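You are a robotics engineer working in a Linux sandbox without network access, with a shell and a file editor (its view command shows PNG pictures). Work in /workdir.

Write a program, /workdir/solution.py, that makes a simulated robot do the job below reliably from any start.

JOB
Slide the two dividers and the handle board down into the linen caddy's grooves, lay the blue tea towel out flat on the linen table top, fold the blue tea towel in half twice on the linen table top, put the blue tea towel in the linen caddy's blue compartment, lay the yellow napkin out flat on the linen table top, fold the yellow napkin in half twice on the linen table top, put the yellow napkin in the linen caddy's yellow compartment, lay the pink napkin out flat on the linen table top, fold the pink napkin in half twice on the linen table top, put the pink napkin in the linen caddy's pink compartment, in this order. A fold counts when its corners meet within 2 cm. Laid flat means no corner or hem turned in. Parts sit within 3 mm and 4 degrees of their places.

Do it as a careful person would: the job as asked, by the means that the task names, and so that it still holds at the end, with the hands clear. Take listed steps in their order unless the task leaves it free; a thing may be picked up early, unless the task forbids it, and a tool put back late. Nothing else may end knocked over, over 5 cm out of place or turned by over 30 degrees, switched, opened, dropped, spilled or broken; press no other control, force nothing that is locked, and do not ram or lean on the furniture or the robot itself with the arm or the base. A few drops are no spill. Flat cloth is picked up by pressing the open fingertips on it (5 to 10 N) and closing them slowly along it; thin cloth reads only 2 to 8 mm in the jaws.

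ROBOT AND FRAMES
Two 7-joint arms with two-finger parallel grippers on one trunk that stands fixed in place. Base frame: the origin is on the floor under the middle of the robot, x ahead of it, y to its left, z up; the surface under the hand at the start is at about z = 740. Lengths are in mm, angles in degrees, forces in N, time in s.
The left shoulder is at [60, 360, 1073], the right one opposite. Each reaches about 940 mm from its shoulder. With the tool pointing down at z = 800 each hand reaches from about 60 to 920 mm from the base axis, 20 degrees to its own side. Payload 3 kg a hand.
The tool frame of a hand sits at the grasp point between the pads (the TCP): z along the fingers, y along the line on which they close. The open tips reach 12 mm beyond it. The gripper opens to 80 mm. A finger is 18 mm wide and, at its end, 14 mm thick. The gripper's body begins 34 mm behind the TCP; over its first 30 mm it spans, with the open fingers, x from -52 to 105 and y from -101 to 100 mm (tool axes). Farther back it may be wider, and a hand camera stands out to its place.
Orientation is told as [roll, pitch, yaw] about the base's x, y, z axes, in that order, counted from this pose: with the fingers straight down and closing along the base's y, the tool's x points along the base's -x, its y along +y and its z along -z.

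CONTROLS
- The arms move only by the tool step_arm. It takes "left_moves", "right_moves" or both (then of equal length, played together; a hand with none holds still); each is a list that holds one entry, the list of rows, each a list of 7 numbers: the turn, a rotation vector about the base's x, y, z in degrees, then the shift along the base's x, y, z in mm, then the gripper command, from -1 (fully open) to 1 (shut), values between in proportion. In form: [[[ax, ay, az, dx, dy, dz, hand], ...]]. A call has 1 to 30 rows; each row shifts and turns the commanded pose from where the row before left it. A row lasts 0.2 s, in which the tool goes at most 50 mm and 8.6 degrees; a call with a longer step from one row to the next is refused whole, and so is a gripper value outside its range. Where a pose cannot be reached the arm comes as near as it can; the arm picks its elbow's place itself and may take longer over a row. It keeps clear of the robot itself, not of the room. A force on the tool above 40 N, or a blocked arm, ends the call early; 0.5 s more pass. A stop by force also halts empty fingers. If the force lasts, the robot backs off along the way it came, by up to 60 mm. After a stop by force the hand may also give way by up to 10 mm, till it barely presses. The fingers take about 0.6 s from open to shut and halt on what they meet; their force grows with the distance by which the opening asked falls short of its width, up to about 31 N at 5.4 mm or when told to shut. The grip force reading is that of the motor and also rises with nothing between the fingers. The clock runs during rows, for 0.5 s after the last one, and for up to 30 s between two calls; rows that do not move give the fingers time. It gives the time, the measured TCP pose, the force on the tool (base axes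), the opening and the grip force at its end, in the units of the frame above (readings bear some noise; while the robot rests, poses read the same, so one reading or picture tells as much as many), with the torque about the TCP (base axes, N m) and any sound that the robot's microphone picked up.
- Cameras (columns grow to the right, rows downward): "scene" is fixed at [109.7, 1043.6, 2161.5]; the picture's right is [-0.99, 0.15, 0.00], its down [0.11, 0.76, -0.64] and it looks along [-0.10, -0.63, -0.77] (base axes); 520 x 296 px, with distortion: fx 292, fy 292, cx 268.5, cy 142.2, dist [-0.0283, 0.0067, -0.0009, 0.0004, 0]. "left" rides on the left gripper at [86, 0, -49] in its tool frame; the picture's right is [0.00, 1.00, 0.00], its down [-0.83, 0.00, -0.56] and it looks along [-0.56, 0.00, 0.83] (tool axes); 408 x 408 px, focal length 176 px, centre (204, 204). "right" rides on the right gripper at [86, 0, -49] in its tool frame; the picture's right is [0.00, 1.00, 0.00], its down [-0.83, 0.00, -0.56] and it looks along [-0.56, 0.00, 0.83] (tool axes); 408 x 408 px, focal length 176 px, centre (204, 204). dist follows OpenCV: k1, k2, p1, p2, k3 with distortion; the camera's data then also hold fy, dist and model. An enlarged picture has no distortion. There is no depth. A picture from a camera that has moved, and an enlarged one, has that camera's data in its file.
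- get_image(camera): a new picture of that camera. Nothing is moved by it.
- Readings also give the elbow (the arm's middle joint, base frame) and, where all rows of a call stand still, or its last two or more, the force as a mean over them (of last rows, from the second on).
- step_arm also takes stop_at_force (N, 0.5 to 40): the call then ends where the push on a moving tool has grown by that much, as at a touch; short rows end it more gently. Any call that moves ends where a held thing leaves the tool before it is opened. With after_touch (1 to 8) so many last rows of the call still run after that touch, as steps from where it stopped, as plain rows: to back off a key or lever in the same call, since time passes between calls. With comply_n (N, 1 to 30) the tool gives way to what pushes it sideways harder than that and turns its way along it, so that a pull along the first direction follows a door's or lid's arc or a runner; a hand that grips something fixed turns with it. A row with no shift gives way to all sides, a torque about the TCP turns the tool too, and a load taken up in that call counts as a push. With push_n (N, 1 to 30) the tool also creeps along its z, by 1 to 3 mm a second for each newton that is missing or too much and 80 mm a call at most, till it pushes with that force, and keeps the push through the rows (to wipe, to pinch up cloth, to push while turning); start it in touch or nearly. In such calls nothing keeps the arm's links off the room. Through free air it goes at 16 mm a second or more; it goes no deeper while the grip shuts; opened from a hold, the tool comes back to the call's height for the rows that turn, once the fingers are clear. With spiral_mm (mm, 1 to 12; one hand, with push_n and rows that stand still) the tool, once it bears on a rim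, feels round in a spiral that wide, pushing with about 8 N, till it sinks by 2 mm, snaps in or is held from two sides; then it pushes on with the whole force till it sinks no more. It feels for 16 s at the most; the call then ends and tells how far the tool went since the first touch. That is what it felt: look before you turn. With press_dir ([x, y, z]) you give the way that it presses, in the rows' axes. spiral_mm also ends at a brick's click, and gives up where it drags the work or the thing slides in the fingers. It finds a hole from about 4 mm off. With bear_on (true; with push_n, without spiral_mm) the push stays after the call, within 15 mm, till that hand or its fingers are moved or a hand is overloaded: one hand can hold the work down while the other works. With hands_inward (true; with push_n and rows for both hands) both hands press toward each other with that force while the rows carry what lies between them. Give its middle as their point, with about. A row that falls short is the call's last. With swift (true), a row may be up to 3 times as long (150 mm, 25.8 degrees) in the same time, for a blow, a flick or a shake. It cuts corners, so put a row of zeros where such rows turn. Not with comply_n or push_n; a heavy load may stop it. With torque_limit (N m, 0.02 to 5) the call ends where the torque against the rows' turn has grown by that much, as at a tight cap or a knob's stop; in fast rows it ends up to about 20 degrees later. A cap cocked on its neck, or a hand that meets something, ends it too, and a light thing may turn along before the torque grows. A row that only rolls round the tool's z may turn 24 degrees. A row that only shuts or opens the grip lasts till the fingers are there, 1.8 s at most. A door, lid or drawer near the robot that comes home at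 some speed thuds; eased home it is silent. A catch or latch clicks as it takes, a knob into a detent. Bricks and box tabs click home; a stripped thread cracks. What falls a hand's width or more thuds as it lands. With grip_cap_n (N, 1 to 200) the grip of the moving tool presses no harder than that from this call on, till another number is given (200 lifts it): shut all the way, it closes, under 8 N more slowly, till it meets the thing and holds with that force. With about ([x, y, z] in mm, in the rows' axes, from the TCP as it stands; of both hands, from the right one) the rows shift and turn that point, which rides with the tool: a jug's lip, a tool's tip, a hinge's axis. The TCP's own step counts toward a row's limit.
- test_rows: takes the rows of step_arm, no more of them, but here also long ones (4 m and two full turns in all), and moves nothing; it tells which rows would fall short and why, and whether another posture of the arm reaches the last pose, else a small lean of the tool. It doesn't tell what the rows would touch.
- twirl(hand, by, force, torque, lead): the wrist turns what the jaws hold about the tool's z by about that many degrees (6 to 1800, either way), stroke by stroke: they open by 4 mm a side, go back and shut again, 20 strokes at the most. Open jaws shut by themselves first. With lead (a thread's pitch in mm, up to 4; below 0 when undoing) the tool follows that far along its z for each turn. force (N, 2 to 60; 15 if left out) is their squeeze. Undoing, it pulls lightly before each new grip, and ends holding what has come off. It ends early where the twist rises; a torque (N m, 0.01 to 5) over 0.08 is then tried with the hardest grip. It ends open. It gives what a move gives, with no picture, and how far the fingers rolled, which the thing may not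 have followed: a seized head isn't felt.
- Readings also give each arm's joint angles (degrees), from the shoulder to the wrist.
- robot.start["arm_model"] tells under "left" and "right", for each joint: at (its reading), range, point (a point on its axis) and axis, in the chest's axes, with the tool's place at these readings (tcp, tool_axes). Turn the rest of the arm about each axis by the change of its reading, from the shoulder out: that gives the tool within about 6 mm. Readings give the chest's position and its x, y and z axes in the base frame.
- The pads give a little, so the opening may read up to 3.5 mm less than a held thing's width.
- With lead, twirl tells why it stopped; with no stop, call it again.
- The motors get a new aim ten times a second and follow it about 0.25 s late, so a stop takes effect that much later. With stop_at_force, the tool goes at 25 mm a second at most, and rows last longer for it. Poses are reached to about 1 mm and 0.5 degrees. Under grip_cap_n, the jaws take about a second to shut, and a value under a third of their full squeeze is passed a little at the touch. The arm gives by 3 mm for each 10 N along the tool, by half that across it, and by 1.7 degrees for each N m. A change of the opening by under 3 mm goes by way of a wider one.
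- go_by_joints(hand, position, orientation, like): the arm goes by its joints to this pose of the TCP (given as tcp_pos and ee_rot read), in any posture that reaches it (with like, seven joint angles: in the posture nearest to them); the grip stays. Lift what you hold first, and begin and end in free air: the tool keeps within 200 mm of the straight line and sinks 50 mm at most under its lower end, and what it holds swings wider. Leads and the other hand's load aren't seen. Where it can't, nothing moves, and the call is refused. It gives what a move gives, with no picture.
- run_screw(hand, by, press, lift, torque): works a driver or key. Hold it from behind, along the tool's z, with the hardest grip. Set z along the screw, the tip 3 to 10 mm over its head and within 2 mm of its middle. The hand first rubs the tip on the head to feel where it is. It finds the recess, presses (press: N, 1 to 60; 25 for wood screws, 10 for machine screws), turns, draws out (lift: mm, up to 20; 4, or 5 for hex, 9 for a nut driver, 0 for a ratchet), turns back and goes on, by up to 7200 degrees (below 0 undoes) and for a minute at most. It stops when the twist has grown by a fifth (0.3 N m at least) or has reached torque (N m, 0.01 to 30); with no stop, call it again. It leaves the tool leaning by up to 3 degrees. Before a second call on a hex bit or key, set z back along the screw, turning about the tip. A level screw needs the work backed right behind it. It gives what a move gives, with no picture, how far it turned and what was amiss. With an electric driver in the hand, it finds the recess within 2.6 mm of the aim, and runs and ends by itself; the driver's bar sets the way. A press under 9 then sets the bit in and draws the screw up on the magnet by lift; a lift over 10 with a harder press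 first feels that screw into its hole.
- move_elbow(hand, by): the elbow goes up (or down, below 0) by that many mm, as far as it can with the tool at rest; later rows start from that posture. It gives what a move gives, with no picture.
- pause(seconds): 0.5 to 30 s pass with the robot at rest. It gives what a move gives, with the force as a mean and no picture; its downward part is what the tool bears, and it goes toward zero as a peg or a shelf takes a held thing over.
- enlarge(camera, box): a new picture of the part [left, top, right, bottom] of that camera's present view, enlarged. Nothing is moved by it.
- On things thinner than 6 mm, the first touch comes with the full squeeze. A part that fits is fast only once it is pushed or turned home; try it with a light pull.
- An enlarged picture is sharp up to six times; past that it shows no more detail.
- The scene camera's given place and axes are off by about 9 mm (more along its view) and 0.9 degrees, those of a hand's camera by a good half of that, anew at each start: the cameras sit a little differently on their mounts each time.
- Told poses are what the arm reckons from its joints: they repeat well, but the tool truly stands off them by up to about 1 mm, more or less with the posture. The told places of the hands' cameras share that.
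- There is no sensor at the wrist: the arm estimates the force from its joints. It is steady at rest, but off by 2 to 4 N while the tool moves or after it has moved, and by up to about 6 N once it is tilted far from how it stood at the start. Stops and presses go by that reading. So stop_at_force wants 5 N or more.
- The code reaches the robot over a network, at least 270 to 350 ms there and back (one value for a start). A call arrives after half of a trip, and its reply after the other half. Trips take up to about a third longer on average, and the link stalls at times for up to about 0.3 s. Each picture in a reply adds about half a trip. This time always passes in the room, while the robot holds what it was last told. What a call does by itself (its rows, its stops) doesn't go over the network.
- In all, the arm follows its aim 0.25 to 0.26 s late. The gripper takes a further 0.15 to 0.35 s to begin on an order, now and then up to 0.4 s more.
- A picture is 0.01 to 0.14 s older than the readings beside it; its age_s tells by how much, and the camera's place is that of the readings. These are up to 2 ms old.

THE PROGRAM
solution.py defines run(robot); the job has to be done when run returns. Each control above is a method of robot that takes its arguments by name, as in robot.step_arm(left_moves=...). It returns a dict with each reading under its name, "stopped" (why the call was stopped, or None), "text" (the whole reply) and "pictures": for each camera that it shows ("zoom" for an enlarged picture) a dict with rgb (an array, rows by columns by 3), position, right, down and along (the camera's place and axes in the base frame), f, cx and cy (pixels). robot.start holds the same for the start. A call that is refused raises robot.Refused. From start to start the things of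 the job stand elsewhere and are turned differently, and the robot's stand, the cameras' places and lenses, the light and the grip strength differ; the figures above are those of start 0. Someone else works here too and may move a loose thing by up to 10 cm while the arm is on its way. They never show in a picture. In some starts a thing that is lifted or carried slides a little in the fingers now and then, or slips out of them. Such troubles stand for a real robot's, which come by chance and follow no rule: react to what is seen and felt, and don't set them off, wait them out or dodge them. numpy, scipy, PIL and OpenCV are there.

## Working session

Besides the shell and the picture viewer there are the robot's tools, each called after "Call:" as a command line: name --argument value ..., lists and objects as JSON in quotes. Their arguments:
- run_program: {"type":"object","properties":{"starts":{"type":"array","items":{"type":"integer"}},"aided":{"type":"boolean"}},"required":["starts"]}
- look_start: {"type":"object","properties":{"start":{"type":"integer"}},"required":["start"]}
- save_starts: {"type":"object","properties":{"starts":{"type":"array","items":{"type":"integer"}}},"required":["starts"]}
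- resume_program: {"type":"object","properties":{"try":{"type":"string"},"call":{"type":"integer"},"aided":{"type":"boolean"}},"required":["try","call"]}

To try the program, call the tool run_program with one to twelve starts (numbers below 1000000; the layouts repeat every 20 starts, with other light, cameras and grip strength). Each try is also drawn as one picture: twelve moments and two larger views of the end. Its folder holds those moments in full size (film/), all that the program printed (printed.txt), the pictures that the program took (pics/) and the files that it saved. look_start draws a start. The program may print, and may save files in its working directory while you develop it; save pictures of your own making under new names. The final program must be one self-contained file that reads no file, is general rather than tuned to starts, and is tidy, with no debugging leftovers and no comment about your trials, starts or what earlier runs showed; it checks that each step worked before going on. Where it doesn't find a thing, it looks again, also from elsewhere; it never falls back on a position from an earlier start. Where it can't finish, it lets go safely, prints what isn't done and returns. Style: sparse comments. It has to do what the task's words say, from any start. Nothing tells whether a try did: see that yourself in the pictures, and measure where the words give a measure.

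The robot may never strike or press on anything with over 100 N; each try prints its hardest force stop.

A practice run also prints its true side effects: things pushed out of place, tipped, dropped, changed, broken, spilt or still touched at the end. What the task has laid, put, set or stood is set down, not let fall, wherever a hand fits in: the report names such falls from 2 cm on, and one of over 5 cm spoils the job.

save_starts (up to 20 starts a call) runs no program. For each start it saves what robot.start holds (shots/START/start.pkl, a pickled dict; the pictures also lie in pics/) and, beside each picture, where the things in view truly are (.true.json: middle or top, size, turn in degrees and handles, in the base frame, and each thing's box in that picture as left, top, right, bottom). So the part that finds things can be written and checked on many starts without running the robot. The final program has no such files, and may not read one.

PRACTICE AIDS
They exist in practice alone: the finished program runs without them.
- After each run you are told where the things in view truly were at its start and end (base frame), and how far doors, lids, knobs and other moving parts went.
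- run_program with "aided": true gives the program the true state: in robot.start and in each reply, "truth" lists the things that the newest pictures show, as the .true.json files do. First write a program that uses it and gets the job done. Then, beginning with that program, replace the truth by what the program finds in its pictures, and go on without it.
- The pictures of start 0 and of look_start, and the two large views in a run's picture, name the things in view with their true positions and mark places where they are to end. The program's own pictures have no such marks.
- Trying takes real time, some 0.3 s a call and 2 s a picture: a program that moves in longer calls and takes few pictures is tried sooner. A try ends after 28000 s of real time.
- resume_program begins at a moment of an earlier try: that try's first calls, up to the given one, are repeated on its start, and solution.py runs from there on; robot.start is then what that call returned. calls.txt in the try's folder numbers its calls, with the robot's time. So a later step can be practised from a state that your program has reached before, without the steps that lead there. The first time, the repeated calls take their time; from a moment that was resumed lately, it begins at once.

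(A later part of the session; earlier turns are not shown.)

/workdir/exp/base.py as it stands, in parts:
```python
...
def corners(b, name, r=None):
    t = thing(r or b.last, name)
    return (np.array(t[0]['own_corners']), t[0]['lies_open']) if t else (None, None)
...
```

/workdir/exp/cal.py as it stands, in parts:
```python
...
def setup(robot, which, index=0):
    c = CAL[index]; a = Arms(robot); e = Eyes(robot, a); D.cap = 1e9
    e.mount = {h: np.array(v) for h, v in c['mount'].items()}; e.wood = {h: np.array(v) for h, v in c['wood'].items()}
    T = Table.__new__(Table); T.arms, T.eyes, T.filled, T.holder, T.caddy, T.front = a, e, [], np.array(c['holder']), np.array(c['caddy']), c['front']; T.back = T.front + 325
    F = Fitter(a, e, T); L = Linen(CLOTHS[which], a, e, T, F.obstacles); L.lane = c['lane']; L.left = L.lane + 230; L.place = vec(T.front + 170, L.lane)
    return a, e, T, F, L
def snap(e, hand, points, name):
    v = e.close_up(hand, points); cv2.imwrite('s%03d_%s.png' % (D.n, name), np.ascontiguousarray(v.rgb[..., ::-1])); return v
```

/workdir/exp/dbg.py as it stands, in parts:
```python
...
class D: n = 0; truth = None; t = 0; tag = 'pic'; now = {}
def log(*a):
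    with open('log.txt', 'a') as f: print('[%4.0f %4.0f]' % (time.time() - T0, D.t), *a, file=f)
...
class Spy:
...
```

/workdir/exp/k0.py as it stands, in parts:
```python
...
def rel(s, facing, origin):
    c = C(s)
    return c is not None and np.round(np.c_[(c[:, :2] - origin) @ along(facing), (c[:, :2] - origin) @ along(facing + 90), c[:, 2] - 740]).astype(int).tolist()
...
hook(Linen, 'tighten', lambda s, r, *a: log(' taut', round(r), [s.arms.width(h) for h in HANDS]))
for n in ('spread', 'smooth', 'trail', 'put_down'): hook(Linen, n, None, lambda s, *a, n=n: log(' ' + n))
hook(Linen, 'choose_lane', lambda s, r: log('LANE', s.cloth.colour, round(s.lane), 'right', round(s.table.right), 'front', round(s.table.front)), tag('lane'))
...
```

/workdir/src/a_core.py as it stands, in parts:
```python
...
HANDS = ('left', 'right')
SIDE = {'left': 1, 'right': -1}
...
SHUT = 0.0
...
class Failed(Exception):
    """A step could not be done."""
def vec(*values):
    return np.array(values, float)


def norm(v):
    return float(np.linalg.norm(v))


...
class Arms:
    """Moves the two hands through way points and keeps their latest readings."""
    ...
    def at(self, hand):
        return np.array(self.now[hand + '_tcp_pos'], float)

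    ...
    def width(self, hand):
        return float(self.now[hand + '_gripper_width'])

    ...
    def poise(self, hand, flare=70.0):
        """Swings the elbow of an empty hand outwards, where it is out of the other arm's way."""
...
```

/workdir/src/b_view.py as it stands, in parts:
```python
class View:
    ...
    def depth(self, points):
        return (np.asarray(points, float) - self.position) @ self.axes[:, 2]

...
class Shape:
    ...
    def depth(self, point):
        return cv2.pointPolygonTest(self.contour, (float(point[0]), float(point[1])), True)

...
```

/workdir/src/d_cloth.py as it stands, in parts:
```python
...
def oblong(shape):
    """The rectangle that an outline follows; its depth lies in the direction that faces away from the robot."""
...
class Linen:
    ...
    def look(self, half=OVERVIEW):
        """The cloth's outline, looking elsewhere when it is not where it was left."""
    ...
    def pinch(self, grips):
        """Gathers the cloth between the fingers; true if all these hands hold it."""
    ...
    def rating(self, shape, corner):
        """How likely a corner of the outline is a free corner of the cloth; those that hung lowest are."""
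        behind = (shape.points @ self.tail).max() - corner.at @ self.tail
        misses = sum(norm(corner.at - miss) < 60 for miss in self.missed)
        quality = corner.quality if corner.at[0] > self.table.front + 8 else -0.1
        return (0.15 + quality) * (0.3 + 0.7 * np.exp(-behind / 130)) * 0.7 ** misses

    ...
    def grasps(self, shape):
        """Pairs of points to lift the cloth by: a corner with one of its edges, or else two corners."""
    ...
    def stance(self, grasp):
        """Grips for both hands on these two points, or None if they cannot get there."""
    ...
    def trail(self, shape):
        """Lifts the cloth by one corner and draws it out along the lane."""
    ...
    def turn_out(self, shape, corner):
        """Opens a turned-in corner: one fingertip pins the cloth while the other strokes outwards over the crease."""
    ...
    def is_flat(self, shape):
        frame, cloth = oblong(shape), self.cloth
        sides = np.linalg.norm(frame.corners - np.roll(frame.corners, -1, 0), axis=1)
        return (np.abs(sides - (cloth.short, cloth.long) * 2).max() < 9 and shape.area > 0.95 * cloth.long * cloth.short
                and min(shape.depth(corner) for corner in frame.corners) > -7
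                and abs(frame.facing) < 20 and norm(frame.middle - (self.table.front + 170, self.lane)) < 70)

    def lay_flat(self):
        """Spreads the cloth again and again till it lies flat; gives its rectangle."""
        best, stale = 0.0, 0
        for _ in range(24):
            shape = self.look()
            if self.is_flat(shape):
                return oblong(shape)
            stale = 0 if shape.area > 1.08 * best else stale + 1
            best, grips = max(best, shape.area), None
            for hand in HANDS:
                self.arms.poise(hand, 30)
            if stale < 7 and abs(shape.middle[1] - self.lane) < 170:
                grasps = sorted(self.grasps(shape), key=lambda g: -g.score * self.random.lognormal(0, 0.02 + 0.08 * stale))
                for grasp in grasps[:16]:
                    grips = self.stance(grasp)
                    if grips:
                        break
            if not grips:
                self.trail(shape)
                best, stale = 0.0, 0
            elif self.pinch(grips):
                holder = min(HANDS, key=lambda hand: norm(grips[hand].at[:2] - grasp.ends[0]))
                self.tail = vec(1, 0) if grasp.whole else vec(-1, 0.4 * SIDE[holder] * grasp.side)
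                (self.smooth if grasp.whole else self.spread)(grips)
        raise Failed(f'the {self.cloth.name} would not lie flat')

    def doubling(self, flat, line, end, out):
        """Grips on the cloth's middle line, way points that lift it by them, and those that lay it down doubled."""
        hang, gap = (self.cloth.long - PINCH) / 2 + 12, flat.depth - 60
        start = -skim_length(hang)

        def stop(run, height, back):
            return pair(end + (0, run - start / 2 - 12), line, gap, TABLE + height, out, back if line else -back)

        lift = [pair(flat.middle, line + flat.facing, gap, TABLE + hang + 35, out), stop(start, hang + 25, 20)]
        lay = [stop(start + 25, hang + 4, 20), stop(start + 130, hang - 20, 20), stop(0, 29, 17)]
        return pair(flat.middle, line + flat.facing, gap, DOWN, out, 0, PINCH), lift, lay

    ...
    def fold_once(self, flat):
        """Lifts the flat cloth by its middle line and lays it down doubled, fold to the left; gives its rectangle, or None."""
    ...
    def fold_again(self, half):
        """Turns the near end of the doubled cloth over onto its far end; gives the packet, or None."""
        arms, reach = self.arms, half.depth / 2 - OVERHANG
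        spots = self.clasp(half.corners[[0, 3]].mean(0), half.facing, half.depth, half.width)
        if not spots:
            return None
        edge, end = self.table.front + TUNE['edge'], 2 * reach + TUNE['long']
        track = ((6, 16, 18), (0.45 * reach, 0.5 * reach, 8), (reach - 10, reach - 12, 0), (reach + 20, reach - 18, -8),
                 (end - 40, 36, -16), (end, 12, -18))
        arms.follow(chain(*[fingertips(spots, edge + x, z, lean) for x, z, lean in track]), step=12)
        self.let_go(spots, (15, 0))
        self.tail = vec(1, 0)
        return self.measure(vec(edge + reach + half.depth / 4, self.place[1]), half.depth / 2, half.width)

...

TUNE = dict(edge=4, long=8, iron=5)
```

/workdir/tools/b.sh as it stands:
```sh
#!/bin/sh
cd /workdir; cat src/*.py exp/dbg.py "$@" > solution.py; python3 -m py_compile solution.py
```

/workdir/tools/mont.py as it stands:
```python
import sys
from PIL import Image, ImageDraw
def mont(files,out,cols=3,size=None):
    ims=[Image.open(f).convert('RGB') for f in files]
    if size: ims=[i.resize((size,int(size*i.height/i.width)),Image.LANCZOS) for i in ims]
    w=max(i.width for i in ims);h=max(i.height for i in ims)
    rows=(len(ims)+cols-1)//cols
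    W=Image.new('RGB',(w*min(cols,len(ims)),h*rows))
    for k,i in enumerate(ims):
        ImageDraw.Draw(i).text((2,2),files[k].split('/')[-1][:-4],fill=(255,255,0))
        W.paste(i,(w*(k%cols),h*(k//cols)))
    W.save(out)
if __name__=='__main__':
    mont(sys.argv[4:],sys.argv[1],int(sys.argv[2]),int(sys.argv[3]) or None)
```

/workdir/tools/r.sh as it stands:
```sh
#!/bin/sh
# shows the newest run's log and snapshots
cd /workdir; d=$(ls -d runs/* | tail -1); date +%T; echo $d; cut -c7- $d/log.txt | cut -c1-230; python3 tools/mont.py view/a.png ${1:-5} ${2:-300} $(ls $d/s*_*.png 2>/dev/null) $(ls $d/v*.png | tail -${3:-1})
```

View /workdir/view/a.png

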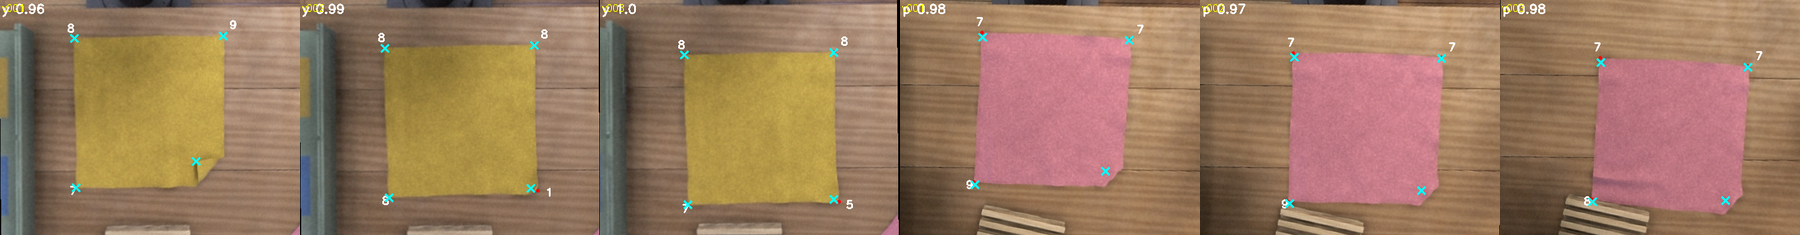

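```bash
cd /workdir
python3 - <<'E'
s = open('src/d_cloth.py').read()
def rep(a, b):
    global s
    assert a in s, a
    s = s.replace(a, b)
i, j = s.index("    def lay_flat(self):"), s.index("    def doubling(")
s = s[:i] + '''    def ears(self, shape):
        """How deeply each corner of a nearly spread cloth is turned in, for those that are."""
        if shape.area < 0.8 * self.cloth.long * self.cloth.short:
            return {}
        return {k: -shape.depth(corner) for k, corner in enumerate(oblong(shape).corners) if -55 < shape.depth(corner) <= -7}

    def best_grasp(self, shape, stale, ear):
        """The most promising grasp in reach and its grips; an ear that lies underneath calls for the edge across from it."""
        def promise(grasp):
            opposite = ear is not None and grasp.whole and (np.mean(grasp.ends, 0) - shape.middle)[0] * (ear - shape.middle)[0] < -6000
            return grasp.score * (5 if opposite else 1) * self.random.lognormal(0, 0.02 + 0.08 * stale)

        for hand in HANDS:
            self.arms.poise(hand, 30)
        for grasp in sorted(self.grasps(shape), key=promise, reverse=True)[:16]:
            grips = self.stance(grasp)
            if grips:
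                return grasp, grips
        return None, None

    def lay_flat(self):
        """Spreads the cloth again and again till it lies flat; gives its rectangle."""
        best, stale, stroked = 0.0, 0, {}
        for _ in range(40):
            shape = self.look()
            if self.is_flat(shape):
                return oblong(shape)
            ears, cover = self.ears(shape), shape.area / (self.cloth.long * self.cloth.short)
            yielding = [k for k, depth in ears.items() if depth < 0.7 * stroked.get(k, np.inf)]
            if yielding:
                stroked[yielding[0]] = ears[yielding[0]]
                self.turn_out(shape, oblong(shape).corners[yielding[0]])
                continue
            ear = oblong(shape).corners[max(ears, key=ears.get)] if ears and cover > 0.93 else None
            stale = 0 if cover > 1.08 * best else stale + 1
            best, grips = max(best, cover), None
            if stale < (9 if cover > 0.8 else 5) and abs(shape.middle[1] - self.lane) < 170:
                grasp, grips = self.best_grasp(shape, stale, ear)
            if not grips:
                self.trail(shape)
                best, stale, stroked = 0.0, 0, {}
            elif self.pinch(grips):
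                flip = ear is not None and ear[0] > shape.middle[0] + 60 > np.mean(grasp.ends, 0)[0] + 120
                smooth = grasp.whole and cover > 0.64 and not flip
                holder = min(HANDS, key=lambda hand: norm(grips[hand].at[:2] - grasp.ends[0]))
                self.tail, stroked = vec(1, 0) if smooth else vec(-1, 0.4 * SIDE[holder] * grasp.side), {}
                (self.smooth if smooth else self.spread)(grips)
        raise Failed(f'the {self.cloth.name} would not lie flat')

''' + s[j:]
rep("* 0.7 ** misses", "* 0.5 ** misses")
rep("(end - 40, 36, -16), (end, 12, -18))", "(end - 40, 40, -16), (end, TUNE['high'], -18))")
rep("TUNE = dict(edge=4, long=8, iron=5)", "TUNE = dict(edge=4, long=4, iron=5, high=18)")
open('src/d_cloth.py', 'w').write(s)
k = open('exp/k0.py').read()
k = k.replace("for n in ('spread',", "for n in ('turn_out', 'spread',")
open('exp/k0.py', 'w').write(k)
E
cat > exp/n5.py <<'E'
def jaws(L, name, h='right', pic=True):
    p = L.arms.at(h); snap(L.eyes, h, [p + (x, y, z) for x in (-55, 65) for y in (-60, 60) for z in (25, -30)], name)
    log(' ', name, round(p[0] - L.table.front), L.arms.width(h), rel(L, 0, vec(L.table.front, p[1])))
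def watch(L):
    follow = Arms.follow
    def f(a, ways, step=45.0, least=1, rest=0, **o):
        n = len(next(iter(ways.values()))); first = next(iter(ways.values()))[0]
        if step == 8 and least == 2 and not D.over: jaws(L, 'before')
        r = follow(a, ways, step, least, rest, **o)
        if step == 12 and n == 6: jaws(L, 'over'); D.over = 1
        elif D.over == 1 and first.opening: jaws(L, 'opened'); D.over = 2
        elif D.over == 2: jaws(L, 'lifted'); D.over = 3
        elif rest == 2 and n == 1 and first.opening == SHUT and a.at('right')[0] < L.table.front + 15 and not D.over: jaws(L, 'shut')
        return r
    Arms.follow = f
D.over = 0
def run(robot):
    robot = Spy(robot); t = robot.start['time_s']; k = 0 if t < 400 else 1 if t < 500 else 2
    a, e, T, F, L = setup(robot, k, k); watch(L)
    try:
        half = L.fold_once(L.lay_flat()); packet = half and L.fold_again(half)
    except Failed as f: log('FAILED', f)
    except Exception:
        import traceback; log(traceback.format_exc()[-700:])
E
tools/b.sh exp/k0.py exp/cal.py exp/n5.py
```

```text
(no output)
```

Call:
resume_program --try "059_start195" --call 229 --aided true

```text
start 195: the program ran to its end; ended at 867 s after 154 calls; force stops 0; side effects: ln divider0 on the floor; ln divider1 on the floor; ln towel on the floor; picture: runs/062_start195/film.png
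truly, at the start (base frame, mm): caddy handle board middle [720.0, -61.0, 780.0], turned -102.0 degrees; white divider middle [645.0, -46.0, 765.0], turned -102.0 degrees; white divider middle [683.0, -53.0, 765.0], turned -102.0 degrees; blue tea towel middle [500.0, 7.0, 756.0], its own corners [[465.0, 61.0, 741.0], [382.0, -31.0, 741.0], [578.0, -35.0, 741.0], [522.0, 133.0, 741.0]], 41% lying open; linen table top top [624.0, -11.0, 740.0], turned -90.0 degrees; linen caddy's blue compartment top [576.0, -395.0, 748.0], turned -90.0 degrees; yellow napkin middle [412.0, 362.0, 758.0], its own corners [[324.0, 442.0, 748.0], [313.0, 318.0, 741.0], [448.0, 287.0, 743.0], [525.0, 413.0, 742.0]], 33% lying open; linen caddy's yellow compartment top [410.0, -395.0, 748.0], turned -90.0 degrees; pink napkin middle [631.0, 362.0, 754.0], its own corners [[635.0, 485.0, 741.0], [650.0, 412.0, 741.0], [630.0, 211.0, 744.0], [554.0, 392.0, 741.0]], 41% lying open; linen caddy's pink compartment top [742.0, -395.0, 748.0], turned -90.0 degrees; linen caddy middle [576.0, -395.0, 779.0], turned -90.0 degrees; slotted holder middle [683.0, -53.0, 748.0], turned -102.0 degrees; caddy leaflet middle [868.0, 50.0, 873.0], turned -90.0 degrees
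truly, at the end (base frame, mm): caddy handle board middle [726.0, -58.0, 780.0], turned -102.0 degrees; white divider middle [371.0, -707.0, 3.0], turned -90.0 degrees; white divider middle [363.0, -685.0, 9.0], turned -78.0 degrees; blue tea towel middle [204.0, -720.0, 15.0], its own corners [[278.0, -763.0, 14.0], [290.0, -843.0, 1.0], [174.0, -654.0, 1.0], [172.0, -655.0, 5.0]], 30% lying open; linen table top top [624.0, -11.0, 740.0], turned -90.0 degrees; linen caddy's blue compartment top [576.0, -395.0, 748.0], turned -90.0 degrees; yellow napkin middle [264.0, 689.0, 759.0], its own corners [[255.0, 777.0, 741.0], [258.0, 705.0, 741.0], [261.0, 718.0, 741.0], [240.0, 650.0, 741.0]], 26% lying open; linen caddy's yellow compartment top [410.0, -395.0, 748.0], turned -90.0 degrees; pink napkin middle [457.0, 15.0, 743.0], its own corners [[500.0, -41.0, 742.0], [498.0, -43.0, 741.0], [523.0, -45.0, 758.0], [537.0, -40.0, 741.0]], 30% lying open; linen caddy's pink compartment top [742.0, -395.0, 748.0], turned -90.0 degrees; slotted holder middle [684.0, -52.0, 748.0], turned -102.0 degrees; caddy leaflet middle [868.0, 50.0, 873.0], turned -90.0 degrees
```

```bash
cd /workdir; tools/r.sh 7 270 9 | grep -vE "grasp.* no|line_up|poise" | cut -c1-190 | sed 's/, /,/g'
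```

```text
09:01:17
runs/062_start195
 551] look 1 pink area 1.02 open 0.98
 551] not flat mid [450.   3.] f -3 d 256 w 253 [258. 249. 255. 256.] [ -3.  -3. -19.  -7.] true [223,227,249,251,359,309] [[134,-125,3],[100,96,1],[-125,125,1],[-118,-124,9]
 551]  turn_out
 570] look 2 pink area 1.02 open 0.99
 570] not flat mid [483.  32.] f -3 d 254 w 254 [255. 252. 254. 256.] [ -4.  -2. -17.  -6.] true [226,230,250,249,358,315] [[131,-125,3],[104,99,1],[-125,126,1],[-118,-124,9]
 574]  grasp 2.82 252 whole edge OK
 595]  pinch True [('l',2.2,-92,754),('r',2.2,87,754)] [(5,753.9),(8,753.8)]
 595]  spread
 600]  taut 221 [2.2,2.2]
 614] look 3 pink area 0.90 open 0.89
 614] not flat mid [475.  -1.] f -0 d 224 w 255 [223. 257. 224. 254.] [ -3.   0.  -4. -19.] true [226,172,248,194,319,278] [[-105,-129,1],[-85,96,13],[84,127,10],[88,-121,12]
 614]  turn_out
 634] look 4 pink area 0.89 open 0.86
 634]  grasp 2.13 200 whole edge OK
 656]  pinch True [('l',2.1,-93,754),('r',2.1,86,754)] [(5,753.9),(7,753.8)]
 656]  smooth
 662]  taut 182 [2.1,2.1]
 684] look 5 pink area 1.02 open 0.99
 684] not flat mid [452.  23.] f 2 d 256 w 254 [257. 255. 254. 253.] [ -5.  -4.  -6. -18.] true [231,234,252,250,356,327] [[-119,-130,1],[-106,100,20],[125,129,1],[132,-123,1
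 684]  turn_out
 704] look 6 pink area 1.01 open 1.0
 704] not flat mid [424.  54.] f -2 d 250 w 254 [255. 257. 246. 252.] [ -4.  -4.  -5. -11.] true [229,236,252,252,354,329] [[-122,-128,1],[-111,100,20],[122,129,1],[130,-123,
 704]  turn_out
 722] look 7 pink area 1.02 open 0.98
 722] not flat mid [405.  76.] f -2 d 252 w 254 [253. 256. 252. 252.] [ -2.  -3.  -5. -12.] true [233,239,253,252,355,335] [[-125,-130,1],[-117,103,21],[120,127,1],[127,-126,
 727]  grasp 2.84 256 whole edge OK
 745]  pinch True [('l',2.2,-91,754),('r',2.1,88,754)] [(10,753.7),(6,753.6)]
 745]  smooth
 750]  taut 223 [2.2,2.1]
 773] look 8 pink area 1.03 open 0.99
 773] FLAT mid [427.  -0.] f -1 d 257 w 253 [257. 251. 257. 254.] [-2. -3. -6. -4.] true [250,247,249,253,357,349] [[132,-123,7],[121,126,1],[-126,124,4],[-121,-125,6]]
 798]  pinch True [('l',2.0,-180,755),('r',2.0,0,755)] [(7,754.5),(14,754.4)]
 816] look 9 pink area 0.53 open 0.51
 816] FOLD True mid [430.  47.] f -1 d 258 w 129 [-3. -4. -0. -1.] true [18,246,6,241,244,243] [[113,-57,31],[115,-42,22],[-129,-64,1],[-127,-64,7]]
 824]  station 25 [20.]
 838]  station 25 [20.]
 840]   before 3 77.8 [[217,-59,31],[220,-43,22],[-20,-63,-11],[-22,-63,-3]]
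 852]   shut 0 4.1 [[203,-61,30],[206,-46,22],[-28,-47,17],[-22,-47,41]]
 852]  clasp True [79.8,4.1]
 858]   over 219 3.3 [[225,-59,8],[223,-61,3],[188,-54,27],[239,-48,51]]
 860]   opened 219 26.3 [[224,-59,7],[223,-62,2],[190,-61,9],[256,-52,25]]
 863]   lifted 235 26.3 [[225,-60,2],[223,-62,1],[249,-64,18],[262,-59,1]]
 866] look 15 pink area 0.31 open 0.3
 866] FOLD False mid [458.  18.] f -1 d 148 w 132 [-4. -8. -6. -2.] true [3,30,23,37,28,39] [[43,-59,2],[41,-61,1],[66,-62,18],[80,-57,1]]
```

View /workdir/view/a.png

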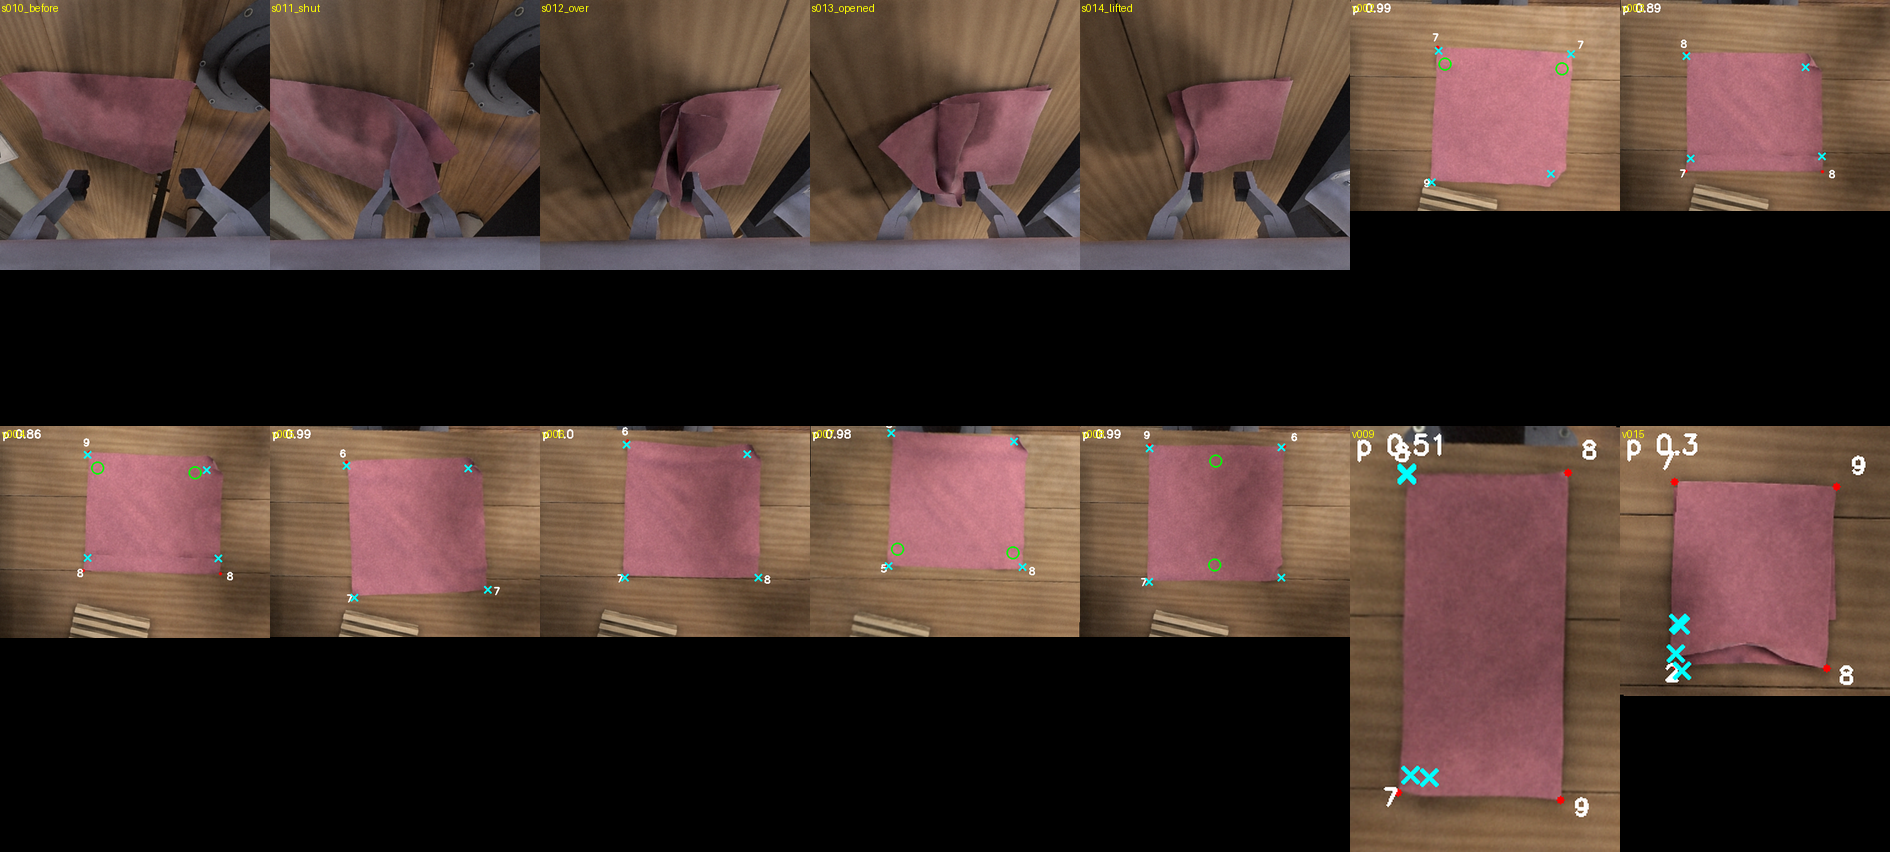

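```bash
cd /workdir; wc -l src/*.py; ls exp tools
```

```text
  219 src/a_core.py
  248 src/b_view.py
  173 src/c1_caddy.py
  459 src/c2_boards.py
  628 src/d_cloth.py
   19 src/e_run.py
 1746 total
exp:
base.py
cal.py
dbg.py
e1.py
e10.py
e11.py
e2.py
e3.py
e4.py
e5.py
e6.py
e7.py
e8.py
e9.py
f1.py
f2.py
g1.py
g2.py
h0.py
h1.py
h2.py
h3.py
h4.py
h5.py
h6.py
h7.py
h8.py
h9.py
k0.py
k1.py
k2.py
k3.py
k4.py
m0.py
m1.py
m2.py
m3.py
m4.py
m5.py
m6.py
m7.py
m8.py
m9.py
n1.py
n2.py
n3.py
n4.py
n5.py
old_d.py
old_d_cloth_ctx7.py
old_d_cloth_ctx8.py
t1.py

tools:
b.sh
build.sh
first.py
last.py
list_starts.py
mont.py
r.sh
res.py
rows.py
v.py
```

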